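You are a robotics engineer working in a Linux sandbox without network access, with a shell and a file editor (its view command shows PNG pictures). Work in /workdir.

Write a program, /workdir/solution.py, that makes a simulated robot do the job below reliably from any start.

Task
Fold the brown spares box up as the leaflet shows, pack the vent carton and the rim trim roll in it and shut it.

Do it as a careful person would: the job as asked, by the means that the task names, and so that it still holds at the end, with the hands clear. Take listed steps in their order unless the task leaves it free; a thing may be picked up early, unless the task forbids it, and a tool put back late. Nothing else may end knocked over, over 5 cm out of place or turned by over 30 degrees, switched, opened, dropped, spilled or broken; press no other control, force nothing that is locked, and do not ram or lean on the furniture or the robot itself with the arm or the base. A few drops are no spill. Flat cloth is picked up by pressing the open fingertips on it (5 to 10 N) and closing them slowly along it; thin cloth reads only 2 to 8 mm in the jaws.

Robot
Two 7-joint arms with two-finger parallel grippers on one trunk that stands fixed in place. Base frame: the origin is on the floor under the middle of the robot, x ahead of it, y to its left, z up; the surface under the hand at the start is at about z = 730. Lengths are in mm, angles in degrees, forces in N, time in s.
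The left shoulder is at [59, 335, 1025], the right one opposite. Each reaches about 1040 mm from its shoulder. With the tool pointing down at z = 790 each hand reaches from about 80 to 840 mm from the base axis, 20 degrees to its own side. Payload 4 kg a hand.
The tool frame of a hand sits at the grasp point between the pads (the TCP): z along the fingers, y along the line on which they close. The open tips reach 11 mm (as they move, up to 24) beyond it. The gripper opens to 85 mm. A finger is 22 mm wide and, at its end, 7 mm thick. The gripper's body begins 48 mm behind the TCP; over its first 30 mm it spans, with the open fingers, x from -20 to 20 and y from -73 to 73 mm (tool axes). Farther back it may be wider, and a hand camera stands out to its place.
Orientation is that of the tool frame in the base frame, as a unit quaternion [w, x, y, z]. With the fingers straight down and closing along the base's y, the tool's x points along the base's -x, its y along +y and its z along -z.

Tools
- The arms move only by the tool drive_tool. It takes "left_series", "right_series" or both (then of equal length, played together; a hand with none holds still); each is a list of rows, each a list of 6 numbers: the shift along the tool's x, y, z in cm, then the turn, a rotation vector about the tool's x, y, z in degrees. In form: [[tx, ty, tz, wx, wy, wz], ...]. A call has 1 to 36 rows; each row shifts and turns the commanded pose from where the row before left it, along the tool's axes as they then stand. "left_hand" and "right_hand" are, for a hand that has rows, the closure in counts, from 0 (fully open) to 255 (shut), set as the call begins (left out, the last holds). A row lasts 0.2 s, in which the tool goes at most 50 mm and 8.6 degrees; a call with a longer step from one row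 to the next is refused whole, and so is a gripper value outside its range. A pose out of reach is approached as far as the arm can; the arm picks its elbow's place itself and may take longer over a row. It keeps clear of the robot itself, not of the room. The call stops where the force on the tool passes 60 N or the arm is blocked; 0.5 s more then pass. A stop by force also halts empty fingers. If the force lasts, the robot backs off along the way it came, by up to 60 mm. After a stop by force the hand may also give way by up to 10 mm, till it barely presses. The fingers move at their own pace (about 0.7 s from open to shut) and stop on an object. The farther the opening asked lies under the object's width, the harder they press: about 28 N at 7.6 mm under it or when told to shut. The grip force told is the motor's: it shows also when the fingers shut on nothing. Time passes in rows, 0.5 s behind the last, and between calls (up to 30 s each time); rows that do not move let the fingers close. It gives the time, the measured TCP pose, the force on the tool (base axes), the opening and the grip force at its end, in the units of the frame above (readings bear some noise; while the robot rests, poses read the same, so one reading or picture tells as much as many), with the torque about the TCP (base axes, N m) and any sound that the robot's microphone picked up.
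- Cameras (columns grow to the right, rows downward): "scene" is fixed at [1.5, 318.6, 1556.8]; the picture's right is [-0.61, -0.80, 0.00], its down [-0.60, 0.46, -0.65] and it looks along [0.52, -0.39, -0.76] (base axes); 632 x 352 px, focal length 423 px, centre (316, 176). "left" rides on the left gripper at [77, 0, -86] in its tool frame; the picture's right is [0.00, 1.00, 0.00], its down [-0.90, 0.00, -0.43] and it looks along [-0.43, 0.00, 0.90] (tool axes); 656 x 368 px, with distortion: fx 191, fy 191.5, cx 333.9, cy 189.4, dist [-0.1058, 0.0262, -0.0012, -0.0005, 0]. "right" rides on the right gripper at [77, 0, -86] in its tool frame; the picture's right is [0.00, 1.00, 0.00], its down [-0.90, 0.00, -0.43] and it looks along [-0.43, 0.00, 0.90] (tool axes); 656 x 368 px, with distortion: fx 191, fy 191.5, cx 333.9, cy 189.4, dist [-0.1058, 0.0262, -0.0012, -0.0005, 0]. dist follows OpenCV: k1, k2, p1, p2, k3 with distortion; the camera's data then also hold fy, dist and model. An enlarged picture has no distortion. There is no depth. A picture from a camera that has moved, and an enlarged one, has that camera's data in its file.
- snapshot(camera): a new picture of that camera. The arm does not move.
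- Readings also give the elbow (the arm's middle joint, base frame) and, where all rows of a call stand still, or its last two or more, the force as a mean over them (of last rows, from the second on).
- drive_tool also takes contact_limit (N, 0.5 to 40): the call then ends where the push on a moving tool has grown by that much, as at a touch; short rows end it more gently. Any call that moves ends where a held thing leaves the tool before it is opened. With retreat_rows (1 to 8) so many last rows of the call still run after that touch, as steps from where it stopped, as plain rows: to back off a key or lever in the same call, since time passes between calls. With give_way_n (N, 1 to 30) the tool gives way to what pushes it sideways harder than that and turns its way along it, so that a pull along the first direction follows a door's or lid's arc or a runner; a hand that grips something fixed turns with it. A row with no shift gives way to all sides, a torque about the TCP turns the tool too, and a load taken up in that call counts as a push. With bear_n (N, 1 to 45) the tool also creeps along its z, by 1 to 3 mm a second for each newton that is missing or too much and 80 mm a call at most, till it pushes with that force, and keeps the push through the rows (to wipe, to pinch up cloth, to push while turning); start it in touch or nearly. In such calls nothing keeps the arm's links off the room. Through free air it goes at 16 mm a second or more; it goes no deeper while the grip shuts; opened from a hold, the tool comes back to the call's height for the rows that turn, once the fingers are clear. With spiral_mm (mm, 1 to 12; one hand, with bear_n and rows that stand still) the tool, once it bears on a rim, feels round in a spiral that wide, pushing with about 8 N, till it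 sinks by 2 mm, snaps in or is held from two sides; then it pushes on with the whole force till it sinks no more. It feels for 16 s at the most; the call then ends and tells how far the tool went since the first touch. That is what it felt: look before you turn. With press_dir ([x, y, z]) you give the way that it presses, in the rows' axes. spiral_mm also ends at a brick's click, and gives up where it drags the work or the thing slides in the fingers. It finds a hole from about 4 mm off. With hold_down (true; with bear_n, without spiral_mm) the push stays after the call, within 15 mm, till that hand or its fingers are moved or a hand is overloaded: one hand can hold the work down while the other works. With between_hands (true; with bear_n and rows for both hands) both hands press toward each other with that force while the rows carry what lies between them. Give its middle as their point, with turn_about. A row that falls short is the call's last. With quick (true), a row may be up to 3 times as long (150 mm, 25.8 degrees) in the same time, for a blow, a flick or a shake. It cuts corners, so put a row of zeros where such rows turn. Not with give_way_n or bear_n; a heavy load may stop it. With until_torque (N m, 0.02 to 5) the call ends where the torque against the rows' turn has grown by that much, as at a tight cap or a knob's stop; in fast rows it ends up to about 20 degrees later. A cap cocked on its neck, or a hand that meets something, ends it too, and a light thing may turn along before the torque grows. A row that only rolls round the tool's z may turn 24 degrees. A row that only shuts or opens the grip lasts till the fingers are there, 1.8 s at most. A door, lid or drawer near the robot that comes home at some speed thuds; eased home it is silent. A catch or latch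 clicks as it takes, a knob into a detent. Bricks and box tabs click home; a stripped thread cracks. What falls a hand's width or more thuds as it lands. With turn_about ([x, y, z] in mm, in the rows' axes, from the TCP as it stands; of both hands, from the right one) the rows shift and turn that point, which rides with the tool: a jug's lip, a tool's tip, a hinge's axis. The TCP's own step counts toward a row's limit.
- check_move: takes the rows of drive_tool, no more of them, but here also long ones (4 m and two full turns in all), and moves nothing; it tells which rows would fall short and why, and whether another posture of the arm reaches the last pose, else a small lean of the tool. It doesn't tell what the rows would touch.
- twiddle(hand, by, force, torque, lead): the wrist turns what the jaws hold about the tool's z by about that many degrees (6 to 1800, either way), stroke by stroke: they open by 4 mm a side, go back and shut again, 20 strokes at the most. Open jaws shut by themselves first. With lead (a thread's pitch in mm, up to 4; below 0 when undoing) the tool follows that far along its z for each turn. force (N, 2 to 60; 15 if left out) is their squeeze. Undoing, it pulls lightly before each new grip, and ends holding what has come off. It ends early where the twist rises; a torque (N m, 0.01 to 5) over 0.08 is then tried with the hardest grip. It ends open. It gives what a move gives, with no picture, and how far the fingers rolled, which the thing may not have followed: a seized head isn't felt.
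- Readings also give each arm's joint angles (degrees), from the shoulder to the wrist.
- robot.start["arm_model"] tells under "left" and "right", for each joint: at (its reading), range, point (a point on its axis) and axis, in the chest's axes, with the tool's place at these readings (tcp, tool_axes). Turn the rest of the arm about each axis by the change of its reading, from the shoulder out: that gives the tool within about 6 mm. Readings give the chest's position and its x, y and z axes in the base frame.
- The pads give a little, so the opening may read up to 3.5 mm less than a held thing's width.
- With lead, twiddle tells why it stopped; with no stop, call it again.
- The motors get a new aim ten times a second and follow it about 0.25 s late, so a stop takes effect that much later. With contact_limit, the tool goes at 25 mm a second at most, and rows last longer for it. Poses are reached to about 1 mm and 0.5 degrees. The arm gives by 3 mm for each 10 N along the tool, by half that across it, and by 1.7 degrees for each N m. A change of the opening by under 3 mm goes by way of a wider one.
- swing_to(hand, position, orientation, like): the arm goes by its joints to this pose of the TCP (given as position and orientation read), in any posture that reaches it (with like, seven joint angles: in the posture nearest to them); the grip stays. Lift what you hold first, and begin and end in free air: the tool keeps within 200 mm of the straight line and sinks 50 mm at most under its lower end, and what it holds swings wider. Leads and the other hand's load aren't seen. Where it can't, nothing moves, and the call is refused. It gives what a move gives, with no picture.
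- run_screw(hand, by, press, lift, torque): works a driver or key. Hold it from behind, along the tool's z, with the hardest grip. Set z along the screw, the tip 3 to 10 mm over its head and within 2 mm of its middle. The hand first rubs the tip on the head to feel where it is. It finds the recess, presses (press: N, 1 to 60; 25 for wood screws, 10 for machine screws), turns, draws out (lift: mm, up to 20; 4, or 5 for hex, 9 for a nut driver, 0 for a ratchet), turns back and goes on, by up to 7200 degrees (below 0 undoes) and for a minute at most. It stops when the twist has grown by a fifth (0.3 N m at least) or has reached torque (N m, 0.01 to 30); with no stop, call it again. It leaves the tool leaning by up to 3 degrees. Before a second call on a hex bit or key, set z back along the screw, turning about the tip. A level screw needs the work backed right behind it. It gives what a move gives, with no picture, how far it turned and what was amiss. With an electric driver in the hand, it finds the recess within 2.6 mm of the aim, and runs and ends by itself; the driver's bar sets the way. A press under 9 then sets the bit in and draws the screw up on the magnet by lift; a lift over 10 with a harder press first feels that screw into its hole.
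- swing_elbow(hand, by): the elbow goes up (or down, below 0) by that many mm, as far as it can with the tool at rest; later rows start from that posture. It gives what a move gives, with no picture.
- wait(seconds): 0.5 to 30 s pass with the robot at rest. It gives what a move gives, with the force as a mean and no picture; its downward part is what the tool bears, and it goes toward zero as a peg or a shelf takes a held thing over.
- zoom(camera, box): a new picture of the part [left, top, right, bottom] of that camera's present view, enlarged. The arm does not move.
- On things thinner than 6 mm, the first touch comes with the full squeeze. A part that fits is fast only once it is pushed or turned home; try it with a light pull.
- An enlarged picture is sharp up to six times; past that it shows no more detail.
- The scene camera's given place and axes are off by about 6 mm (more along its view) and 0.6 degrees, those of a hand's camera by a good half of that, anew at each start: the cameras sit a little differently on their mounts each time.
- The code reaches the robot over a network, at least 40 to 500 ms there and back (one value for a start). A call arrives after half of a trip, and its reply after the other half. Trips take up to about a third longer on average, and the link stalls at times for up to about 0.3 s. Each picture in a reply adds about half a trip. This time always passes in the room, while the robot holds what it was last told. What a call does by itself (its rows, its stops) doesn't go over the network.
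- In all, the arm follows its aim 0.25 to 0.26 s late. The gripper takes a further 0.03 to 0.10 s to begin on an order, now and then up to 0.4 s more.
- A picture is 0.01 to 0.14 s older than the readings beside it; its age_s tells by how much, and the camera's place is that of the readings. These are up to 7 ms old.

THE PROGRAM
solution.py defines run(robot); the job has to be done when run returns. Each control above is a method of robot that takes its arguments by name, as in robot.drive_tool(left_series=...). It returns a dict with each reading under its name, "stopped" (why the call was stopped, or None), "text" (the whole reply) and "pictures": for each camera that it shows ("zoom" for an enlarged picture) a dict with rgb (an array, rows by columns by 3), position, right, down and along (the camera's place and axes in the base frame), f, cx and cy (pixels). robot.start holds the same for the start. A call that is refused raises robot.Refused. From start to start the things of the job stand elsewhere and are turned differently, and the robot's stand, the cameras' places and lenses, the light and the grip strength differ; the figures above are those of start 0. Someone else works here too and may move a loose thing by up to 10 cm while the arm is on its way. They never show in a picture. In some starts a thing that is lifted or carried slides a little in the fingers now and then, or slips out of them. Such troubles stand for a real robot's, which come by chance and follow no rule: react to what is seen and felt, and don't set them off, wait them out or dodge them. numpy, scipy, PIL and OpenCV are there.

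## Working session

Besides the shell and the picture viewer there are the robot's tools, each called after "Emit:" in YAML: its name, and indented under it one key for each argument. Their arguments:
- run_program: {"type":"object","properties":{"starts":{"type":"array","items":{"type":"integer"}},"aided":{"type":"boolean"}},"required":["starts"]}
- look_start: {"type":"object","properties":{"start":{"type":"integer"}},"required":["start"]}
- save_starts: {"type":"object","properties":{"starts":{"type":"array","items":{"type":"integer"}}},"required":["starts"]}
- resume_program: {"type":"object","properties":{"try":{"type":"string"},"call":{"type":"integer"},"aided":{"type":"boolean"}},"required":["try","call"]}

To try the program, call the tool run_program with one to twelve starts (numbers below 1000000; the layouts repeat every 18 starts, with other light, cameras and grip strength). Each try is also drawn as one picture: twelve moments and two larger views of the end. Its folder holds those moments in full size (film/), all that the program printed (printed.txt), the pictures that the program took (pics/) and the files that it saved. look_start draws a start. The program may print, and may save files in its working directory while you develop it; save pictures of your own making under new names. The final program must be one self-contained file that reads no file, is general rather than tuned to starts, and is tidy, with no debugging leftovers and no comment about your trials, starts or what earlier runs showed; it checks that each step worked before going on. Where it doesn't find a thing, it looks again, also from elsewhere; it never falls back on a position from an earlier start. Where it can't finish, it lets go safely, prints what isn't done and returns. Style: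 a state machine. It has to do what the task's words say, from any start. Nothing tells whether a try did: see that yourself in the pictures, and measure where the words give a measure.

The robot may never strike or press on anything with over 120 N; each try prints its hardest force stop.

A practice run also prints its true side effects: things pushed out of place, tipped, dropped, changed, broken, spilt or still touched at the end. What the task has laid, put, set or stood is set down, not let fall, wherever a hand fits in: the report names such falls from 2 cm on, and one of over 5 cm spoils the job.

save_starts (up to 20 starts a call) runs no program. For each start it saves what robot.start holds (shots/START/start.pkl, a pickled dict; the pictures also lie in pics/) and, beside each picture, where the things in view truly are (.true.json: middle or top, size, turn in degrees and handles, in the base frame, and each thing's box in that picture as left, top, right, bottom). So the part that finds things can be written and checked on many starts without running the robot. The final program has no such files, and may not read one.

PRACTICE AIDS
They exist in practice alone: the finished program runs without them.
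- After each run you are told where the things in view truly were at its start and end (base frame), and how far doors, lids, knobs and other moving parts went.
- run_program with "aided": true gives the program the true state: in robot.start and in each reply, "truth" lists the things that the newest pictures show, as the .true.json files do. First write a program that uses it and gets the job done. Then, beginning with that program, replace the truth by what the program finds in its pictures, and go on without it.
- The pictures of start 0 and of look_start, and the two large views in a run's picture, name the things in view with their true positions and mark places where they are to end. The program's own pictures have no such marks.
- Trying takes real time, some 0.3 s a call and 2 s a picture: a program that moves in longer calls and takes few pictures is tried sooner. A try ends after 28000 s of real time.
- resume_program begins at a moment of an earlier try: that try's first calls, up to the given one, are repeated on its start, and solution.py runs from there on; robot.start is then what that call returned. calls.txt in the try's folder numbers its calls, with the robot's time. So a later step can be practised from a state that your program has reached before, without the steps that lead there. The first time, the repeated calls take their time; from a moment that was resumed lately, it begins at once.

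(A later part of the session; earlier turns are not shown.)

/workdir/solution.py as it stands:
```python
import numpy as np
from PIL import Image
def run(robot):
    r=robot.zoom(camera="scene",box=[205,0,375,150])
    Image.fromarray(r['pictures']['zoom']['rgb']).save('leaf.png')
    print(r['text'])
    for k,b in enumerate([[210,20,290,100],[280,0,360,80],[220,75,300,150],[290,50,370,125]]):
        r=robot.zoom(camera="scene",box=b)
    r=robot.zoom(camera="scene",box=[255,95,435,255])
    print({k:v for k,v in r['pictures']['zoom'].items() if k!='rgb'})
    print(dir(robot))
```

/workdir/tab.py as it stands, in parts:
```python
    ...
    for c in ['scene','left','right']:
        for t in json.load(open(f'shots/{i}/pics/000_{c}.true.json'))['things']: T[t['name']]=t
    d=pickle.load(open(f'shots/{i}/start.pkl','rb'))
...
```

View /workdir/m1.png

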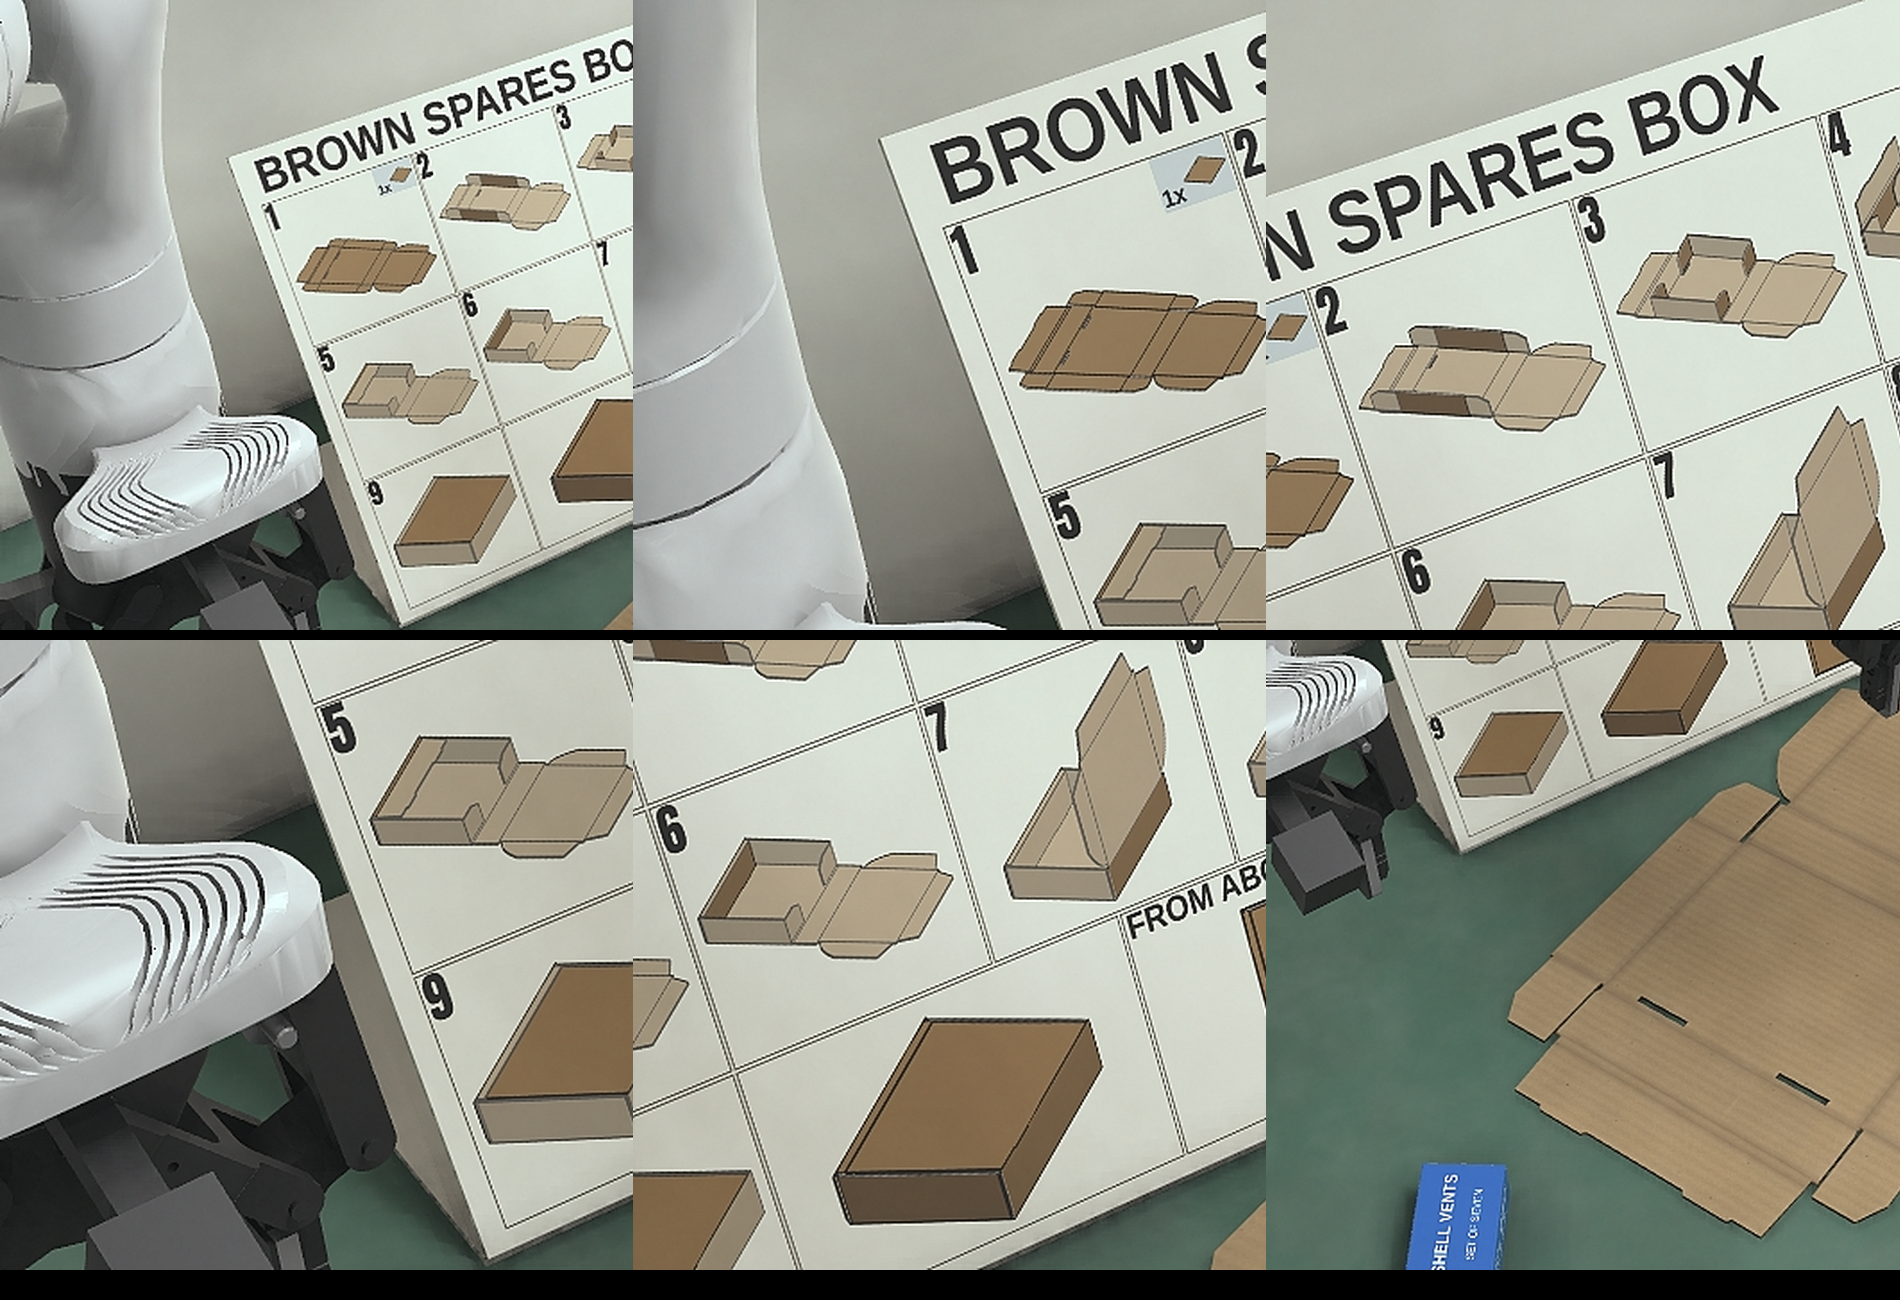

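```bash
cd /workdir; mkdir -p dev; cat > dev/lib0.py <<'E'
import numpy as np, json, time
from scipy.spatial.transform import Rotation as Rot
from PIL import Image
def q2R(q): return Rot.from_quat([q[1],q[2],q[3],q[0]]).as_matrix()
def R2q(R):
    q=Rot.from_matrix(R).as_quat(); return [float(q[3]),float(q[0]),float(q[1]),float(q[2])]
def rot(axis,deg):
    a=np.array(axis,float); return Rot.from_rotvec(a/np.linalg.norm(a)*np.radians(deg)).as_matrix()
DOWN=np.diag([-1.,1,-1])
def rows_between(p0,R0,p1,R1,n):
    rv=Rot.from_matrix(R0.T@R1).as_rotvec()
    rows=[];R=R0.copy();dp=(p1-p0)/n;dR=Rot.from_rotvec(rv/n).as_matrix()
    for i in range(n):
        rows.append([float(v) for v in list(R.T@dp/10)+list(np.degrees(rv/n))]); R=R@dR
    return rows
class Bot:
    def __init__(s,robot):
        s.r=robot; s.last=robot.start
    def pose(s,h): return np.array(s.last[h+'_position'],float),q2R(s.last[h+'_orientation'])
    def go(s,h,p,R=None,step=40,astep=8,grip=None,**kw):
        p0,R0=s.pose(h); p=np.array(p,float)
        if R is None: R=R0
        ang=np.degrees(Rot.from_matrix(R0.T@R).magnitude())
        n=int(max(1,np.ceil(np.linalg.norm(p-p0)/step),np.ceil(ang/astep)))
        rows=rows_between(p0,R0,p,R,n)
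        for i in range(0,n,36):
            a={h+'_series':rows[i:i+36]}
            if grip is not None: a[h+'_hand']=grip
            s.last=s.r.drive_tool(**a,**kw)
            if s.last['stopped']: print('STOP',s.last['stopped']); break
        return s.last
E
cat dev/lib0.py > solution.py; cat >> solution.py <<'E'
def run(robot):
    b=Bot(robot)
    t0=time.time()
    r=b.go('right',[430,-330,1050],DOWN,grip=255)
    print(r['text'], list(r.keys()), time.time()-t0)
    print(r.get('truth'))
    for bx in [[200,5,380,105],[200,60,380,160],[205,20,305,76],[280,0,380,56],[215,55,315,111],[280,35,380,91],[290,70,390,126],[220,95,320,151]]:
        robot.zoom(camera="scene",box=bx)
    print(time.time()-t0)
    r=b.go('right',[590,-190,960],DOWN@rot([0,1,0],25))
    print(r['text'])
    r=robot.snapshot(camera='right')
    print(r['text'], list(r.keys()))
    for bx in [[164,90,492,274],[0,0,328,184],[328,0,656,184],[164,0,492,184]]:
        robot.zoom(camera="right",box=bx)
E
```

```text
(no output)
```

Emit:
run_program:
  starts: [0]
  aided: true

```text
start 0: the program ran to its end; ended at 7 s after 15 calls; force stops 0; side effects: none; picture: runs/003_start0/film.png
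truly, at the start (base frame, mm): brown spares box middle [526.0, -147.0, 731.0], turned -162.0 degrees; vent carton middle [483.0, 134.0, 744.0], turned -38.0 degrees; brown spares box inside top [527.0, -148.0, 733.0], turned -162.0 degrees; rim trim roll middle [363.0, 76.0, 740.0], turned 39.0 degrees; brown spares box back wall middle [558.0, -246.0, 731.0], turned to -0.0 degrees (shut 90.0, open 0.0); brown spares box right back ear middle [445.0, -282.0, 731.0], turned to 0.0 degrees (shut 90.0, open 0.0); brown spares box right side middle [413.0, -183.0, 731.0], turned to 0.0 degrees (shut 90.0, open 0.0); brown spares box lid middle [589.0, -340.0, 731.0], turned to 0.0 degrees (shut 90.0, open 0.0); brown spares box right lid wing middle [486.0, -376.0, 731.0], turned to 0.0 degrees (shut 90.0, open 0.0); brown spares box front wall middle [494.0, -47.0, 731.0], turned to -0.0 degrees (shut 90.0, open 0.0); brown spares box left back ear middle [671.0, -209.0, 731.0], turned to 0.0 degrees (shut 90.0, open 0.0); brown spares box left side middle [640.0, -110.0, 731.0], turned to 0.0 degrees (shut 90.0, open 0.0); brown spares box right front ear middle [380.0, -82.0, 731.0], turned to -0.0 degrees (shut 90.0, open 0.0); brown spares box wall top middle [486.0, -23.0, 731.0], turned to -0.0 degrees (shut 90.0, open 0.0); brown spares box left lid wing middle [694.0, -309.0, 731.0], turned to 0.0 degrees (shut 90.0, open 0.0); brown spares box inner wall middle [479.0, 1.0, 731.0], turned to 0.0 degrees (shut 90.0, open 0.0)
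truly, at the end (base frame, mm): brown spares box middle [526.0, -147.0, 731.0], turned -162.0 degrees; vent carton middle [483.0, 134.0, 744.0], turned -38.0 degrees; brown spares box inside top [527.0, -148.0, 733.0], turned -162.0 degrees; rim trim roll middle [363.0, 76.0, 740.0], turned 39.0 degrees; brown spares box back wall middle [558.0, -246.0, 731.0], turned to -0.0 degrees (shut 90.0, open 0.0); brown spares box left back ear middle [671.0, -209.0, 731.0], turned to 0.0 degrees (shut 90.0, open 0.0); brown spares box left side middle [640.0, -110.0, 731.0], turned to 0.0 degrees (shut 90.0, open 0.0); brown spares box lid middle [589.0, -340.0, 731.0], turned to 0.0 degrees (shut 90.0, open 0.0); brown spares box left lid wing middle [694.0, -309.0, 731.0], turned to 0.0 degrees (shut 90.0, open 0.0); spares box leaflet middle [836.0, -244.0, 863.0], turned -93.0 degrees; brown spares box front wall middle [494.0, -47.0, 731.0], turned to -0.0 degrees (shut 90.0, open 0.0); brown spares box right back ear middle [445.0, -282.0, 731.0], turned to 0.0 degrees (shut 90.0, open 0.0); brown spares box left front ear middle [607.0, -8.0, 731.0], turned to -0.0 degrees (shut 90.0, open 0.0); brown spares box right side middle [413.0, -183.0, 731.0], turned to 0.0 degrees (shut 90.0, open 0.0); brown spares box wall top middle [486.0, -23.0, 731.0], turned to -0.0 degrees (shut 90.0, open 0.0); brown spares box right lid wing middle [486.0, -376.0, 731.0], turned to 0.0 degrees (shut 90.0, open 0.0)
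truly, parts that move: brown spares box back wall turns from 90 (shut) to 0 (open) degrees: -0 at the start, -0 to -0 on the way, -0 at the end; brown spares box right back ear turns from 90 (shut) to 0 (open) degrees: 0 at the start, 0 to 0 on the way, 0 at the end; brown spares box right side turns from 90 (shut) to 0 (open) degrees: 0 at the start, 0 to 0 on the way, 0 at the end; brown spares box lid turns from 90 (shut) to 0 (open) degrees: 0 at the start, 0 to 0 on the way, 0 at the end; brown spares box right lid wing turns from 90 (shut) to 0 (open) degrees: 0 at the start, 0 to 0 on the way, 0 at the end; brown spares box front wall turns from 90 (shut) to 0 (open) degrees: -0 at the start, -0 to -0 on the way, -0 at the end; brown spares box left back ear turns from 90 (shut) to 0 (open) degrees: 0 at the start, 0 to 0 on the way, 0 at the end; brown spares box left side turns from 90 (shut) to 0 (open) degrees: 0 at the start, 0 to 0 on the way, 0 at the end
t front ear', 'centre': [607.0, -8.0, 731.0], 'handles': [[591.0, 10.0, 731.0]], 'moves': 'turns', 'axis': [0.95, 0.31, 0.0], 'pivot': [616.0, -35.0, 731.0], 'now': -0.0, 'shut_open': [90.0, 0.0]}, {'name': 'brown spares box right side', 'centre': [413.0, -183.0, 731.0], 'moves': 'turns', 'axis': [-0.31, 0.95, 0.0], 'pivot': [434.0, -176.0, 731.0], 'now': 0.0, 'shut_open': [90.0, 0.0]}, {'name': 'brown spares box back wall', 'centre': [558.0, -246.0, 731.0], 'moves': 'turns', 'axis': [-0.95, -0.31, 0.0], 'pivot': [551.0, -224.0, 731.0], 'now': -0.0, 'shut_open': [90.0, 0.0]}, {'name': 'brown spares box lid', 'centre': [589.0, -340.0, 731.0], 'moves': 'turns', 'axis': [-0.95, -0.31, 0.0], 'pivot': [565.0, -267.0, 731.0], 'now': 0.0, 'shut_open': [90.0, 0.0]}, {'name': 'brown spares box front wall', 'centre':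 [494.0, -47.0, 731.0], 'moves': 'turns', 'axis': [0.95, 0.31, 0.0], 'pivot': [501.0, -69.0, 731.0], 'now': -0.0, 'shut_open': [90.0, 0.0]}, {'name': 'brown spares box lid flap', 'centre': [618.0, -430.0, 731.0], 'handles': [[621.0, -440.0, 731.0]], 'moves': 'turns', 'axis': [-0.95, -0.31, 0.0], 'pivot': [612.0, -413.0, 731.0], 'now': 0.0, 'shut_open': [90.0, 0.0]}, {'name': 'brown spares box right front ear', 'centre': [380.0, -82.0, 731.0], 'handles': [[377.0, -59.0, 731.0]], 'moves': 'turns', 'axis': [0.95, 0.31, 0.0], 'pivot': [388.0, -109.0, 731.0], 'now': -0.0, 'shut_open': [90.0, 0.0]}, {'name': 'brown spares box left lid wing', 'centre': [694.0, -309.0, 731.0], 'handles': [[708.0, -315.0, 731.0]], 'moves': 'turns', 'axis': [0.31, -0.95, 0.0], 'pivot': [676.0, -312.0, 731.0], 'now': 0.0, 'shut_open': [90.0, 0.0]}]
8.106885194778442
time_s: 5.8
left_position: [513.8, 176.2, 1014.5]
left_orientation: [0.001, -0.001, 1.0, 0.0]
left_force: [-0.2, 0.0, -0.1]
left_ft_torque: [0.02, -0.03, 0.0]
left_gripper_width: 85.3
left_grasp_force: 0.1
left_joint angles: [-7.4, 30.9, -43.5, 79.6, 21.3, 77.8, 143.4]
left_elbow: [268.8, 366.6, 1390.3]
right_position: [593.9, -188.2, 959.2]
right_orientation: [-0.218, 0.002, 0.976, 0.001]
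right_force: [0.1, 0.0, -0.4]
right_ft_torque: [-0.02, 0.02, 0.04]
right_gripper_width: 0.1
right_grasp_force: 20.6
right_joint angles: [4.2, 64.2, -40.8, 27.2, 25.8, 117.5, 155.3]
right_elbow: [435.5, -309.2, 1213.0]
right joints allow a turn about the tool's z of: [350.0, -20.0]
chest position: [-0.1, 0.1, 1024.8]
chest axes: [[1.0, 0.0, 0.0], [0.0, 1.0, 0.0], [0.0, 0.0, 1.0]]
taken ['stopped', 'text', 'taken', 'truth', 'pictures']
```

```bash
cd /workdir; head -c 1500 runs/003_start0/printed.txt; ls runs/003_start0/pics; cat runs/003_start0/calls.txt; cat > dev/mont.py <<'E'
import sys,glob
from PIL import Image, ImageDraw
def mont(fs,out,cols=3,w=632):
    ims=[Image.open(f).convert('RGB') for f in fs]
    h=max(int(im.height*w/im.width) for im in ims)
    rows=(len(ims)+cols-1)//cols
    W=Image.new('RGB',(cols*w,rows*h))
    for i,(im,f) in enumerate(zip(ims,fs)):
        im=im.resize((w,int(im.height*w/im.width)),Image.LANCZOS)
        ImageDraw.Draw(im).text((3,3),f.split('/')[-1],fill=(255,0,0))
        W.paste(im,((i%cols)*w,(i//cols)*h))
    W.save(out)
if __name__=='__main__':
    out=sys.argv[1];cols=int(sys.argv[2]);w=int(sys.argv[3])
    mont(sys.argv[4:],out,cols,w)
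E
python3 dev/mont.py m1.png 2 900 runs/003_start0/pics/*zoom.png
```

```text
time_s: 1.5
left_position: [513.8, 176.5, 1014.3]
left_orientation: [0.0, -0.001, 1.0, 0.0]
left_force: [-0.3, 0.8, 1.4]
left_ft_torque: [-0.03, -0.02, 0.02]
left_gripper_width: 85.3
left_grasp_force: 0.0
left_joint angles: [-7.4, 30.9, -43.5, 79.6, 21.3, 77.8, 143.5]
left_elbow: [268.8, 366.6, 1390.3]
right_position: [427.8, -331.4, 1050.7]
right_orientation: [0.002, -0.001, 1.0, 0.0]
right_force: [-0.4, 0.5, 0.1]
right_ft_torque: [-0.02, 0.03, -0.02]
right_gripper_width: 0.1
right_grasp_force: 20.8
right_joint angles: [-43.8, 15.2, -55.1, 95.0, 12.8, 76.3, 166.7]
right_elbow: [126.5, -409.5, 1428.5]
right joints allow a turn about the tool's z of: [350.0, -60.0]
chest position: [-0.1, 0.1, 1024.8]
chest axes: [[1.0, -0.0001, 0.0], [0.0001, 1.0, 0.0], [0.0, 0.0, 1.0]] ['stopped', 'text', 'time_s', 'left_position', 'left_orientation', 'left_force', 'left_ft_torque', 'left_gripper_width', 'left_grasp_force', 'left_joint angles', 'left_elbow', 'right_position', 'right_orientation', 'right_force', 'right_ft_torque', 'right_gripper_width', 'right_grasp_force', 'right_joint angles', 'right_elbow', "right joints allow a turn about the tool's z of", 'chest position', 'chest axes', 'truth', 'pictures'] 1.596914529800415
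[{'name': 'brown spares box', 'centre': [526.0, -147.0, 731.0], 'size': [193.0, 163.0, 3.0], 'yaw': -162.0, 'tilt': 0, 'foot_top_z': [730.0, 733.0]}, {'name': 'vent carton', 'centre': [483.0, 134.0, 744.0], 'size': [80.0, 48.0, 28.0], 'yaw': -38.0, 'tilt': 0, 'foot_to000_left.json
000_left.png
000_right.json
000_right.png
000_scene.json
000_scene.png
002_zoom.json
002_zoom.png
003_zoom.json
003_zoom.png
004_zoom.json
004_zoom.png
005_zoom.json
005_zoom.png
006_zoom.json
006_zoom.png
007_zoom.json
007_zoom.png
008_zoom.json
008_zoom.png
009_zoom.json
009_zoom.png
012_right.json
012_right.png
013_zoom.json
013_zoom.png
014_zoom.json
014_zoom.png
015_zoom.json
015_zoom.png
016_zoom.json
016_zoom.png
1 1.5 s drive_tool
2 1.7 s zoom
3 1.9 s zoom
4 2.2 s zoom
5 2.4 s zoom
6 2.6 s zoom
7 2.8 s zoom
8 3.1 s zoom
9 3.3 s zoom
10 5.8 s drive_tool
11 6.0 s snapshot
12 6.2 s zoom
13 6.4 s zoom
14 6.7 s zoom
15 6.9 s zoom
```

View /workdir/m1.png

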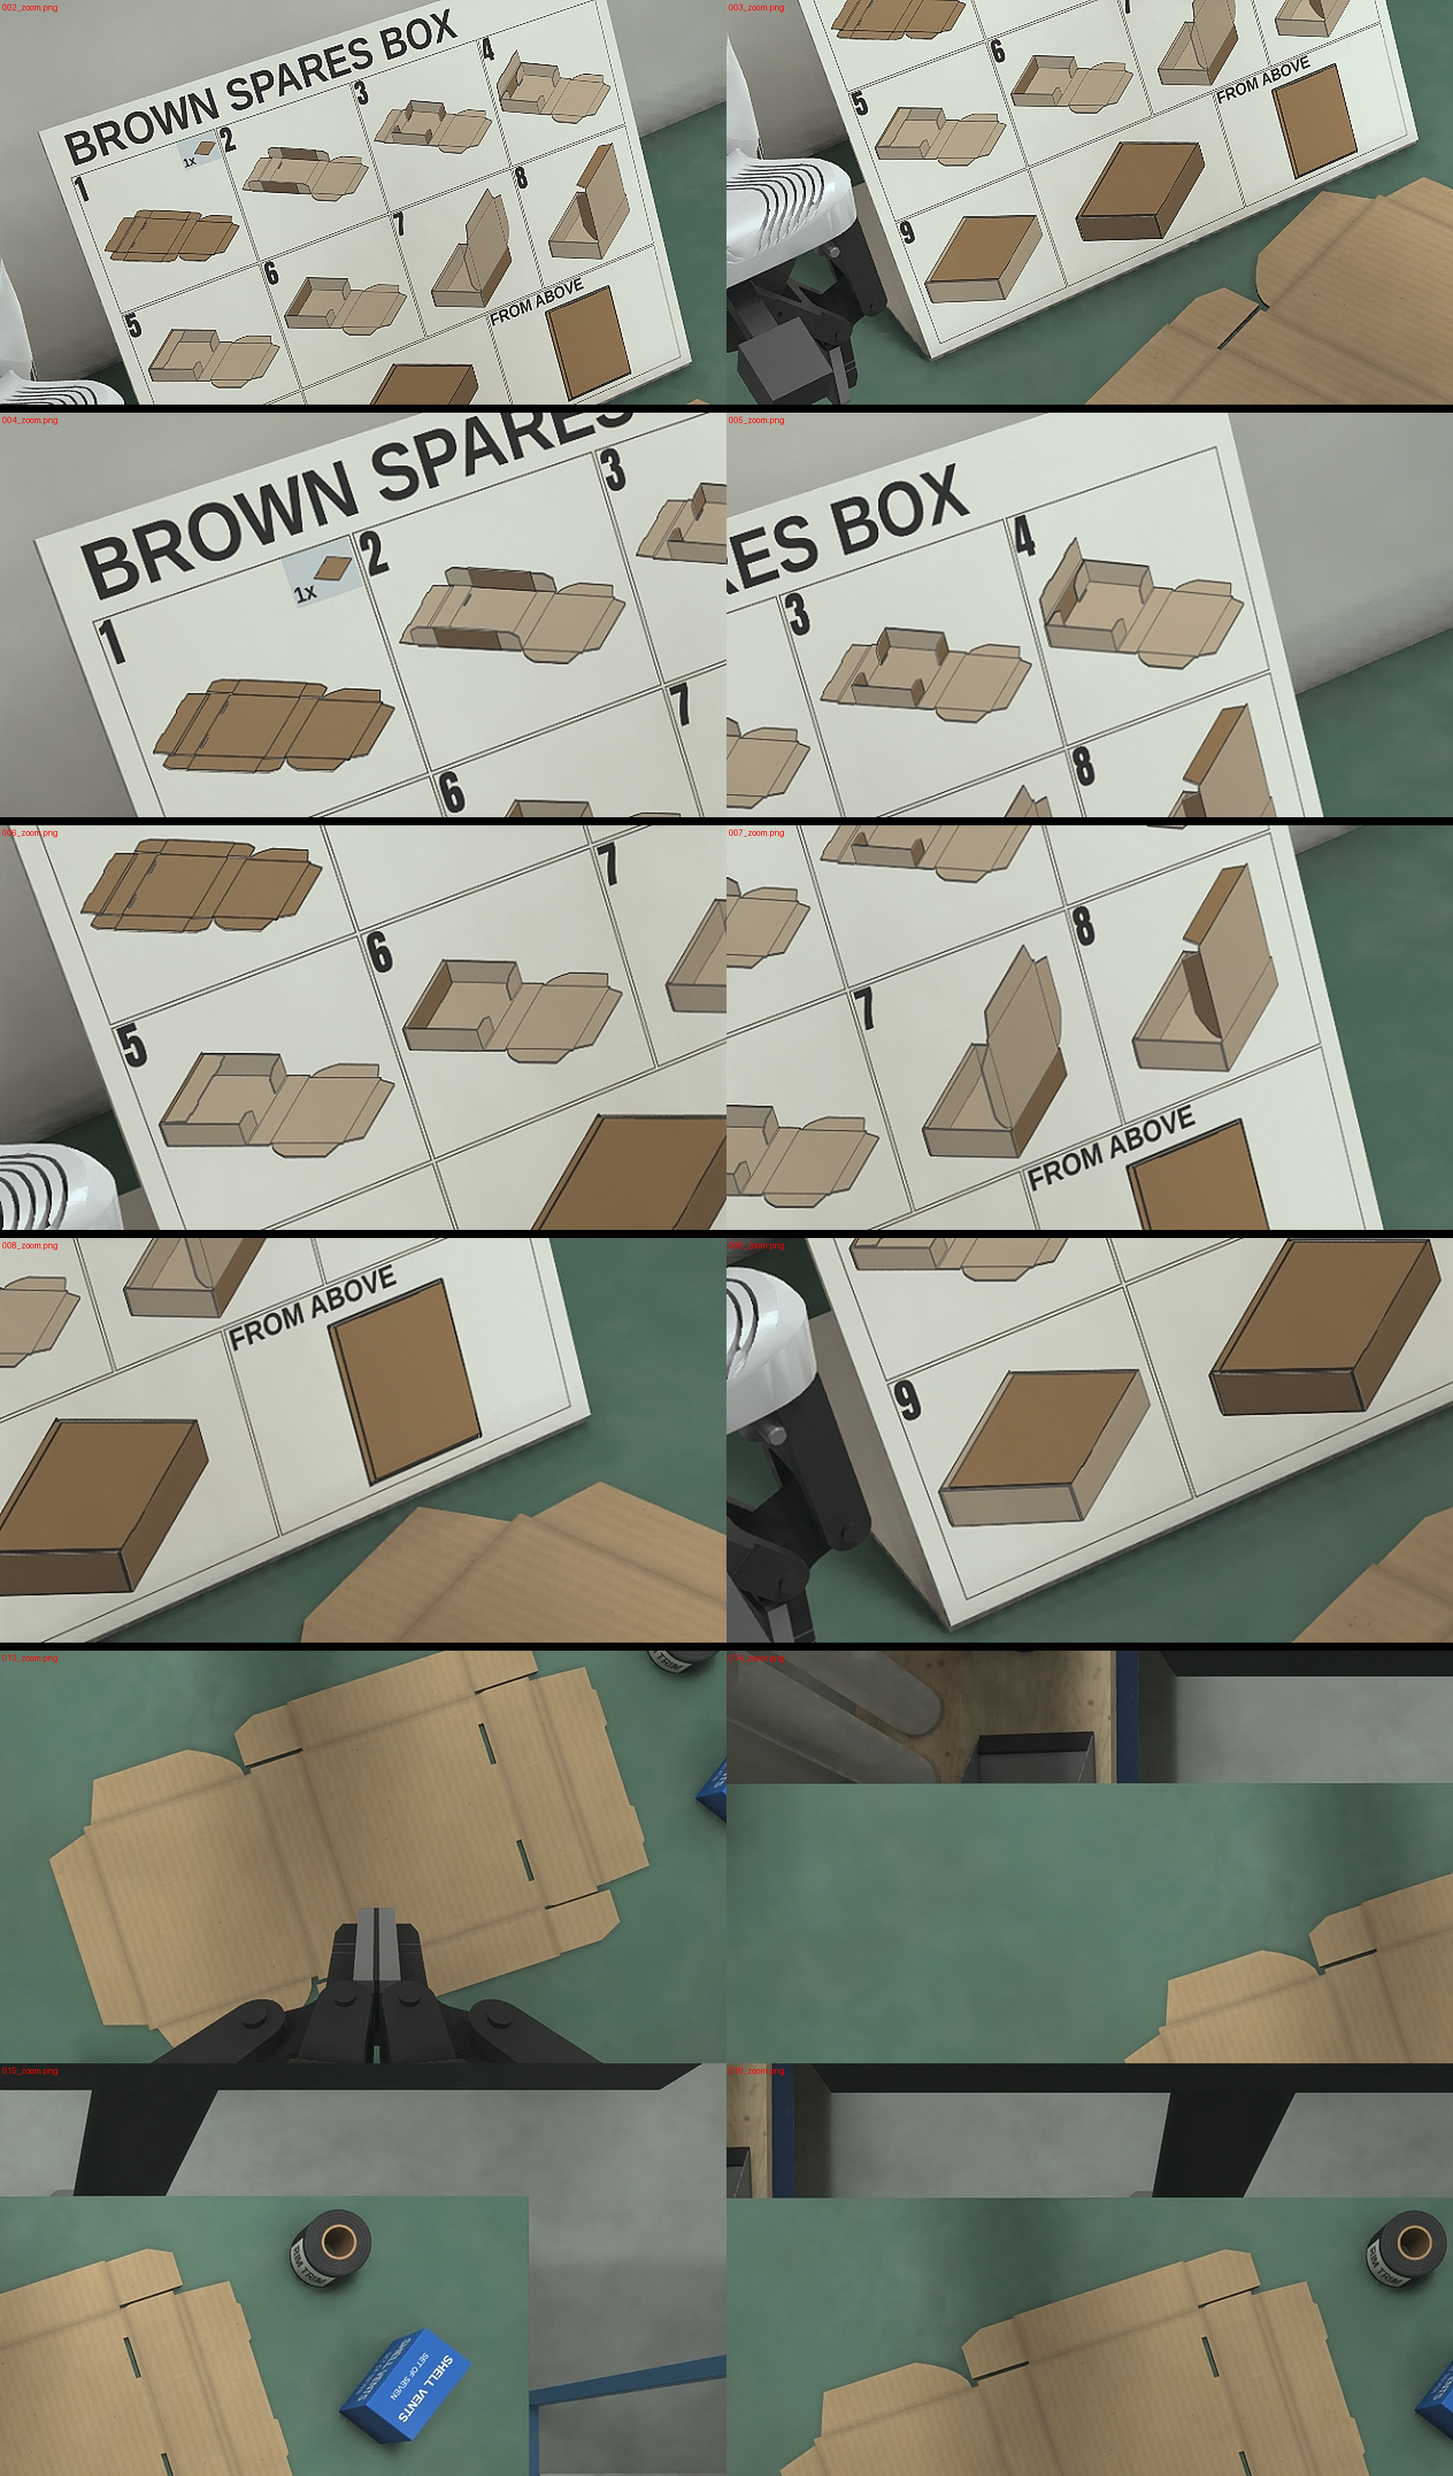

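```bash
cd /workdir; cat > dev/geo.py <<'E'
import json,pickle,numpy as np,collections,cv2
from PIL import Image
acc=collections.defaultdict(lambda:collections.defaultdict(list))
for i in range(18):
    T={}
    for c in ['scene','left','right']:
        for t in json.load(open(f'shots/{i}/pics/000_{c}.true.json'))['things']: T[t['name']]=t
    b=T['brown spares box']
    # refine yaw
    d=np.array(T['brown spares box lid']['centre'][:2])-np.array(T['brown spares box inner wall']['centre'][:2]) if 'brown spares box lid' in T and 'brown spares box inner wall' in T else None
    if d is None: continue
    yaw=np.arctan2(d[1],d[0])-np.pi/2
    R=np.array([[np.cos(yaw),-np.sin(yaw)],[np.sin(yaw),np.cos(yaw)]])
    c=np.array(b['centre'][:2])
    for n,t in T.items():
        if n.startswith('brown'):
            for k in ['centre','pivot','top']:
                if k in t: acc[n][k].append(R.T@(np.array(t[k][:2])-c))
            if 'handles' in t: acc[n]['h'].append(R.T@(np.array(t['handles'][0][:2])-c))
    if 'spares box leaflet' in T: print(i,T['spares box leaflet'])
for n in sorted(acc):
    print(n,{k:(np.mean(v,0).round(1).tolist(),len(v)) for k,v in acc[n].items()})
def rect(f,c,yaw,z=733,S=3):
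    cam=json.load(open(f[:-4]+'.json'));im=np.array(Image.open(f).convert('RGB'))
    ys,xs=np.meshgrid(np.arange(-210,340,1/S),np.arange(-170,170,1/S))
    R=np.array([[np.cos(yaw),-np.sin(yaw)],[np.sin(yaw),np.cos(yaw)]])
    P=np.stack([xs,ys],-1)@R.T+c
    P=np.concatenate([P,np.full(xs.shape+(1,),z)],-1)-cam['position']
    zz=P@np.array(cam['along']);u=P@np.array(cam['right'])/zz*cam['f']+cam['cx'];v=P@np.array(cam['down'])/zz*cam['f']+cam['cy']
    return cv2.remap(im,u.astype('f4')-.5,v.astype('f4')-.5,cv2.INTER_CUBIC)
im=rect('runs/003_start0/pics/013_zoom.png',np.array([526.3,-146.7]),np.radians(-162.1))
for y in range(-200,340,20):
    cv2.line(im,((y+210)*3,0),((y+210)*3,12),(255,0,0),1);cv2.putText(im,str(y),((y+210)*3-10,25),0,0.4,(255,255,0))
for x in range(-160,170,20):
    cv2.line(im,(0,(x+170)*3),(12,(x+170)*3),(255,0,0),1);cv2.putText(im,str(x),(14,(x+170)*3+4),0,0.4,(255,255,0))
Image.fromarray(im).save('m1.png')
E
python3 dev/geo.py
```

```text
2 {'name': 'spares box leaflet', 'centre': [730.0, -229.0, 863.0], 'size': [420.0, 193.0, 265.0], 'yaw': -92.0, 'tilt': 0, 'foot_top_z': [730.0, 995.0], 'box': [326, 204, 531, 365]}
3 {'name': 'spares box leaflet', 'centre': [709.0, -102.0, 863.0], 'size': [420.0, 193.0, 265.0], 'yaw': -99.0, 'tilt': 0, 'foot_top_z': [730.0, 995.0], 'box': [234, 200, 468, 371]}
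5 {'name': 'spares box leaflet', 'centre': [687.0, -128.0, 863.0], 'size': [420.0, 193.0, 265.0], 'yaw': -83.0, 'tilt': 0, 'foot_top_z': [730.0, 995.0], 'box': [377, 171, 844, 408]}
9 {'name': 'spares box leaflet', 'centre': [750.0, -55.0, 863.0], 'size': [420.0, 193.0, 265.0], 'yaw': -96.0, 'tilt': 0, 'foot_top_z': [730.0, 995.0], 'box': [335, 213, 574, 411]}
brown spares box {'centre': ([0.0, 0.0], 13)}
brown spares box back wall {'centre': ([0.2, 104.3], 13), 'pivot': ([0.1, 81.6], 13)}
brown spares box front wall {'centre': ([0.0, -104.4], 12), 'pivot': ([0.1, -81.8], 12)}
brown spares box inner wall {'centre': ([0.1, -155.6], 13), 'pivot': ([0.2, -133.4], 13), 'h': ([0.2, -169.8], 13)}
brown spares box inside {'top': ([0.1, 1.5], 13)}
brown spares box left back ear {'centre': ([-118.8, 103.6], 12), 'pivot': ([-119.6, 78.1], 12), 'h': ([-109.6, 122.7], 12)}
brown spares box left front ear {'centre': ([-119.0, -106.8], 9), 'pivot': ([-119.8, -78.2], 9), 'h': ([-109.8, -129.0], 9)}
brown spares box left lid wing {'centre': ([-109.3, 205.9], 9), 'pivot': ([-91.9, 203.0], 9), 'h': ([-121.0, 216.1], 9)}
brown spares box left side {'centre': ([-119.2, -0.1], 10), 'pivot': ([-96.6, -0.2], 10)}
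brown spares box lid {'centre': ([0.1, 203.3], 13), 'pivot': ([0.1, 126.4], 13)}
brown spares box lid flap {'centre': ([0.1, 297.7], 7), 'pivot': ([-0.0, 279.6], 7), 'h': ([0.1, 308.6], 7)}
brown spares box right back ear {'centre': ([119.0, 103.6], 12), 'pivot': ([119.8, 78.2], 12), 'h': ([114.8, 122.5], 12)}
brown spares box right front ear {'centre': ([119.2, -106.7], 7), 'pivot': ([120.0, -78.3], 7), 'h': ([114.8, -128.8], 7)}
brown spares box right lid wing {'centre': ([109.1, 206.2], 11), 'pivot': ([92.0, 203.2], 11), 'h': ([121.0, 216.4], 11)}
brown spares box right side {'centre': ([119.2, -0.0], 12), 'pivot': ([96.6, -0.0], 12)}
brown spares box wall top {'centre': ([0.2, -130.3], 12), 'pivot': ([0.0, -126.7], 12)}
```

View /workdir/m1.png

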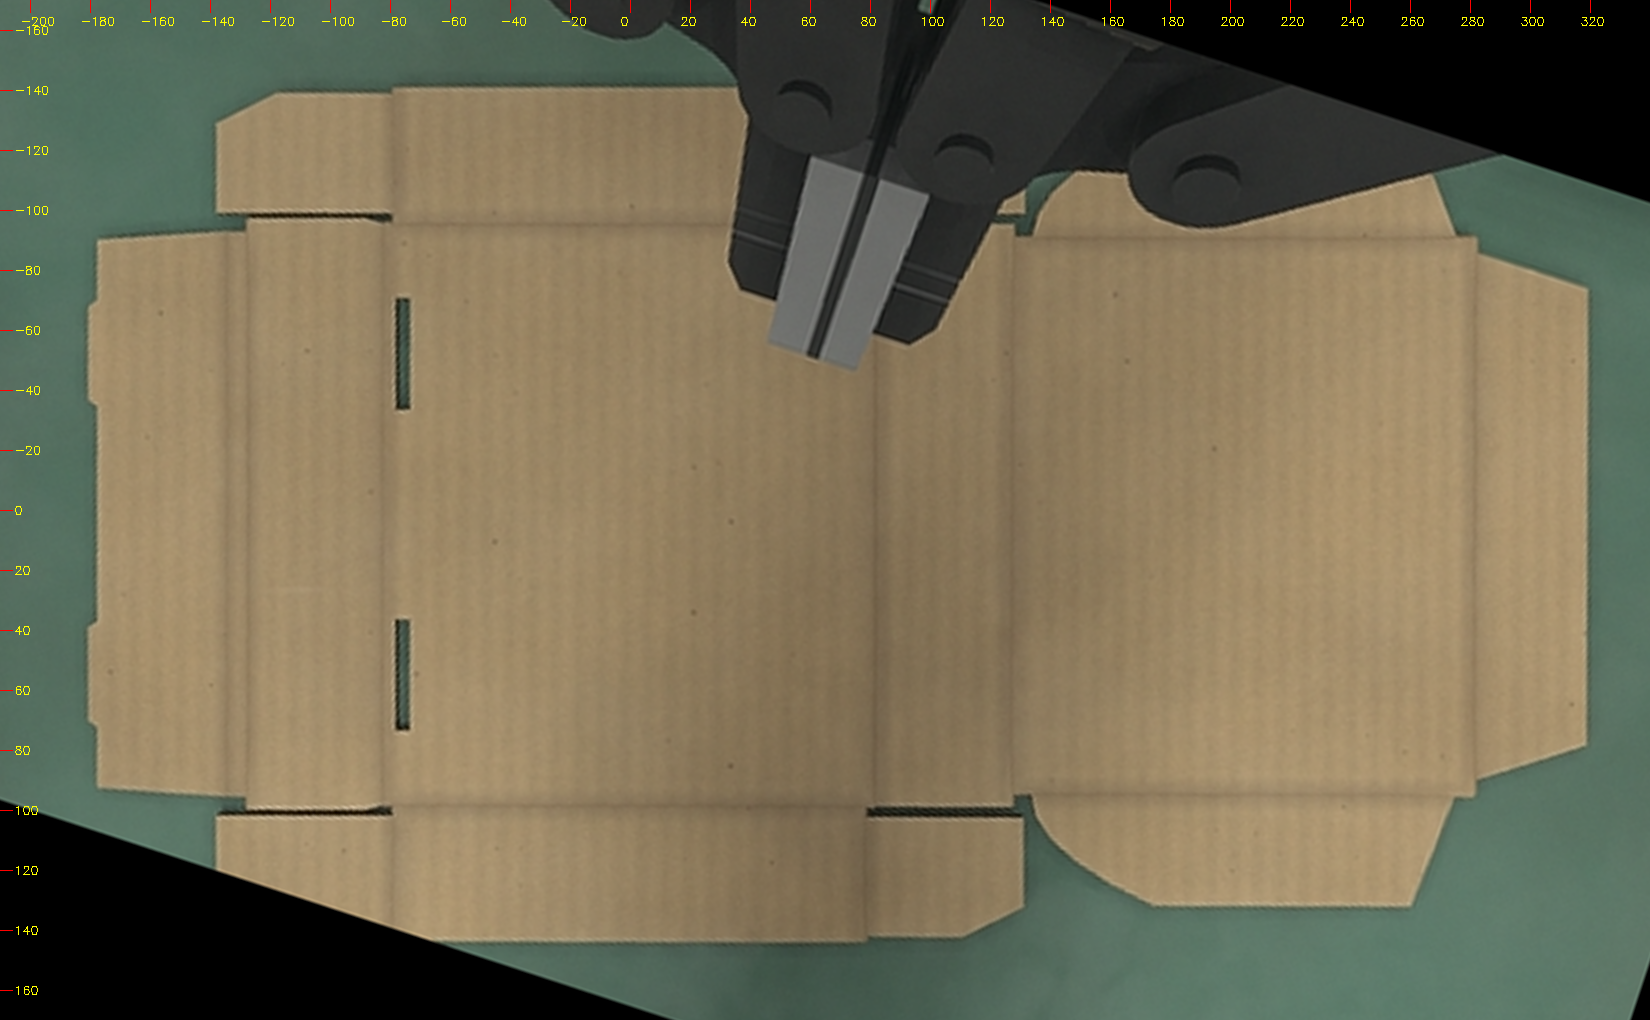

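```bash
cd /workdir; cat > dev/lib1.py <<'E'
import numpy as np, json, time
from scipy.spatial.transform import Rotation as Rot
from PIL import Image
np.set_printoptions(precision=1,suppress=True,linewidth=200)
def q2R(q): return Rot.from_quat([q[1],q[2],q[3],q[0]]).as_matrix()
def R2q(R):
    q=Rot.from_matrix(R).as_quat(); return [float(q[3]),float(q[0]),float(q[1]),float(q[2])]
def rot(axis,deg):
    a=np.array(axis,float); return Rot.from_rotvec(a/np.linalg.norm(a)*np.radians(deg)).as_matrix()
X,Y,Z=np.eye(3)
DOWN=np.diag([-1.,1,-1])
def V(*a): return np.array(a,float)
LOG=open('log.txt','w')
def log(*a):
    print(*a,file=LOG); LOG.flush()
SH={'back wall':'BW','right back ear':'RBE','left back ear':'LBE','right front ear':'RFE','left front ear':'LFE','right side':'RS','left side':'LS','lid':'LID','right lid wing':'RW','left lid wing':'LW','front wall':'FW','wall top':'WT','inner wall':'IW','lid flap':'FL'}
class Bot:
    def __init__(s,robot):
        s.r=robot; s.last=robot.start; s.truth={}; s.n=0; s.upd(robot.start)
        s.cmd={h:s.pose(h) for h in('left','right')}
    def upd(s,r):
        s.fresh=set()
        for t in r.get('truth') or []: s.truth[t['name']]=t; s.fresh.add(t['name'])
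    def call(s,name,**kw):
        r=getattr(s.r,name)(**kw); s.n+=1; s.upd(r)
        if 'left_position' in r: s.last=r
        return r
    def angles(s):
        return ' '.join(f"{v}={s.truth['brown spares box '+k]['now']:.0f}{'' if 'brown spares box '+k in s.fresh else '?'}" for k,v in SH.items() if 'brown spares box '+k in s.truth and abs(s.truth['brown spares box '+k]['now'])>0.5)
    def frame(s):
        b=s.truth['brown spares box']; 
        s.O=V(b['centre'][0],b['centre'][1],730); s.B=rot(Z,b['yaw'])
    def W(s,p): return s.O+s.B@np.array(p,float)
    def L(s,p): return s.B.T@(np.array(p,float)-s.O)
    def pose(s,h): return np.array(s.last[h+'_position'],float),q2R(s.last[h+'_orientation'])
    def tip(s,h,d=24):
        p,R=s.pose(h); return s.L(p+R[:,2]*d)
    def force(s,h): return s.B.T@np.array(s.last[h+'_force'])
    def sync(s,h): s.cmd[h]=s.pose(h)
    def rows(s,h,way):
        p,R=s.cmd[h]; out=[]
        for p1,R1 in way:
            out.append([float(v) for v in list(R.T@(p1-p)/10)+list(np.degrees(Rot.from_matrix(R.T@R1).as_rotvec()))]); p,R=p1,R1
        return out
    def dense(s,h,way,step=40,astep=8):
        p0,R0=s.cmd[h]; out=[]
        for p1,R1 in way:
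            if R1 is None: R1=R0
            rv=Rot.from_matrix(R0.T@R1).as_rotvec()
            n=int(max(1,np.ceil(np.linalg.norm(p1-p0)/step-1e-6),np.ceil(np.degrees(np.linalg.norm(rv))/astep-1e-6)))
            for i in range(1,n+1): out.append((p0+(p1-p0)*i/n,R0@Rot.from_rotvec(rv*i/n).as_matrix()))
            p0,R0=p1,R1
        return out
    def run(s,ways,grip={},step=40,astep=8,**kw):
        D={h:s.dense(h,w,step,astep) for h,w in ways.items()}
        n=max(len(d) for d in D.values())
        for h in D: D[h]+= [D[h][-1]]*(n-len(D[h]))
        for i in range(0,n,36):
            a={}
            for h in D:
                a[h+'_series']=s.rows(h,D[h][i:i+36])
                if h in grip: a[h+'_hand']=int(grip[h])
            r=s.call('drive_tool',**a,**kw)
            for h in D: s.cmd[h]=D[h][i:i+36][-1]
            if r['stopped'] or 'bear_n' in kw:
                if r['stopped']: log('   STOP',r['stopped'])
                for h in D: s.sync(h)
                if r['stopped']: break
        return r
    def go(s,h,p,R=None,grip=None,**kw):
        return s.run({h:[(np.array(p,float),R)]},{h:grip} if grip is not None else {},**kw)
    def T(s,p,R,d=24):
        Rw=s.B@R; return (s.W(p)-Rw[:,2]*d,Rw)
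    def rep(s,tag,h):
        b=s.truth['brown spares box']
        log(f"[{s.n}] t={s.last['time_s']} {tag} {h[0]} tip",s.tip(h),'err',s.B.T@(s.pose(h)[0]-s.cmd[h][0]),'F',s.force(h),'w',s.last[h+'_gripper_width'],s.angles(),'box',s.L(b['centre']),b['yaw'],b['tilt'])
    def zoomat(s,p,w=120,cam='scene'):
        c=s.r.start['pictures'][cam] if not hasattr(s,'scam') else s.scam
        d=s.W(p)-c['position']; z=d@c['along']; u=d@c['right']/z*c['f']+c['cx']; v=d@c['down']/z*c['f']+c['cy']
        return s.call('zoom',camera=cam,box=[int(u-w/2),int(v-w*.28),int(u+w/2),int(v+w*.28)])
E
cat dev/lib1.py > solution.py; cat >> solution.py <<'E'
def run(robot):
    b=Bot(robot); b.frame()
    # box x points to the robot: tool x along box x
    R0=np.diag([1.,-1,-1])
    RL=rot(X,25)@R0
    r=b.run({'right':[b.T([152,0,40],R0)],'left':[b.T([-20,-40,150],RL),b.T([-20,-40,40],RL)]},{'left':255,'right':255})
    log(r['pictures'].keys())
    b.rep('above','right'); b.rep('above','left')
    b.call('wait',seconds=1);b.rep('wait','right'); b.rep('wait','left')
    r=b.run({'right':[b.T([152,0,8],R0)]}); b.rep('8','right')
    r=b.run({'right':[b.T([152,0,-5],R0)]},step=1,contact_limit=3); b.rep('touch','right'); log(r['text'])
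    r=b.run({'right':[b.cmd['right']]*3}); b.rep('zero','right')
    r=b.run({'left':[b.T([-20,-40,10],RL)]}); b.rep('10','left')
    r=b.run({'left':[b.cmd['left']]*5},bear_n=15,hold_down=True,press_dir=list(map(float,RL.T@-Z))); b.rep('bear','left'); log(r['text'])
    b.zoomat([100,0,0],200)
    b.call('snapshot',camera='right')
    z0=b.tip('right')[2]
    for dz in [0.5,0.5,0.5,0.5]:
        p,R=b.cmd['right']; b.go('right',p+Z*dz); b.rep('up','right')
E
```

```text
(no output)
```

Emit:
run_program:
  starts: [0]
  aided: true

```text
start 0: the program ran to its end; ended at 16 s after 13 calls; force stops 0; side effects: spares box is still touched; picture: runs/004_start0/film.png
truly, at the start (base frame, mm): brown spares box middle [526.0, -147.0, 731.0], turned -162.0 degrees; vent carton middle [483.0, 134.0, 744.0], turned -38.0 degrees; brown spares box inside top [527.0, -148.0, 733.0], turned -162.0 degrees; rim trim roll middle [363.0, 76.0, 740.0], turned 39.0 degrees; brown spares box back wall middle [558.0, -246.0, 731.0], turned to -0.0 degrees (shut 90.0, open 0.0); brown spares box right back ear middle [445.0, -282.0, 731.0], turned to 0.0 degrees (shut 90.0, open 0.0); brown spares box right side middle [413.0, -183.0, 731.0], turned to 0.0 degrees (shut 90.0, open 0.0); brown spares box lid middle [589.0, -340.0, 731.0], turned to 0.0 degrees (shut 90.0, open 0.0); brown spares box right lid wing middle [486.0, -376.0, 731.0], turned to 0.0 degrees (shut 90.0, open 0.0); brown spares box front wall middle [494.0, -47.0, 731.0], turned to -0.0 degrees (shut 90.0, open 0.0); brown spares box left back ear middle [671.0, -209.0, 731.0], turned to 0.0 degrees (shut 90.0, open 0.0); brown spares box left side middle [640.0, -110.0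, 731.0], turned to 0.0 degrees (shut 90.0, open 0.0); brown spares box right front ear middle [380.0, -82.0, 731.0], turned to -0.0 degrees (shut 90.0, open 0.0); brown spares box wall top middle [486.0, -23.0, 731.0], turned to -0.0 degrees (shut 90.0, open 0.0); brown spares box left lid wing middle [694.0, -309.0, 731.0], turned to 0.0 degrees (shut 90.0, open 0.0); brown spares box inner wall middle [479.0, 1.0, 731.0], turned to 0.0 degrees (shut 90.0, open 0.0)
truly, at the end (base frame, mm): brown spares box middle [527.0, -148.0, 731.0], turned -162.0 degrees; vent carton middle [483.0, 134.0, 744.0], turned -38.0 degrees; brown spares box inside top [527.0, -149.0, 733.0], turned -162.0 degrees; rim trim roll middle [363.0, 76.0, 740.0], turned 39.0 degrees; brown spares box right side middle [413.0, -184.0, 731.0], turned to 0.0 degrees (shut 90.0, open 0.0); brown spares box front wall middle [495.0, -48.0, 731.0], turned to 0.0 degrees (shut 90.0, open 0.0); brown spares box wall top middle [487.0, -24.0, 732.0], turned to -0.0 degrees (shut 90.0, open 0.0); brown spares box inner wall middle [479.0, 0.0, 732.0], turned to -0.0 degrees (shut 90.0, open 0.0); brown spares box right back ear middle [446.0, -283.0, 732.0], turned to 0.0 degrees (shut 90.0, open 0.0); brown spares box left side middle [640.0, -111.0, 731.0], turned to 0.0 degrees (shut 90.0, open 0.0); brown spares box right front ear middle [381.0, -83.0, 732.0], turned to 0.0 degrees (shut 90.0, open 0.0); brown spares box left front ear middle [607.0, -9.0, 731.0], turned to 0.0 degrees (shut 90.0, open 0.0); brown spares box back wall middle [559.0, -247.0, 731.0], turned to 0.0 degrees (shut 90.0, open 0.0); brown spares box left back ear middle [672.0, -210.0, 731.0], turned to 0.0 degrees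 (shut 90.0, open 0.0); brown spares box right lid wing middle [486.0, -377.0, 732.0], turned to 0.0 degrees (shut 90.0, open 0.0); brown spares box lid middle [589.0, -341.0, 732.0], turned to -0.0 degrees (shut 90.0, open 0.0)
truly, parts that move: brown spares box back wall turns from 90 (shut) to 0 (open) degrees: -0 at the start, -0 to -0 on the way, 0 at the end; brown spares box right back ear turns from 90 (shut) to 0 (open) degrees: 0 at the start, 0 to 0 on the way, 0 at the end; brown spares box right side turns from 90 (shut) to 0 (open) degrees: 0 at the start, 0 to 0 on the way, 0 at the end; brown spares box lid turns from 90 (shut) to 0 (open) degrees: 0 at the start, 0 to 0 on the way, -0 at the end; brown spares box right lid wing turns from 90 (shut) to 0 (open) degrees: 0 at the start, 0 to 0 on the way, 0 at the end; brown spares box front wall turns from 90 (shut) to 0 (open) degrees: -0 at the start, -0 to -0 on the way, 0 at the end; brown spares box left back ear turns from 90 (shut) to 0 (open) degrees: 0 at the start, 0 to 0 on the way, 0 at the end; brown spares box left side turns from 90 (shut) to 0 (open) degrees: 0 at the start, 0 to 0 on the way, 0 at the end
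```

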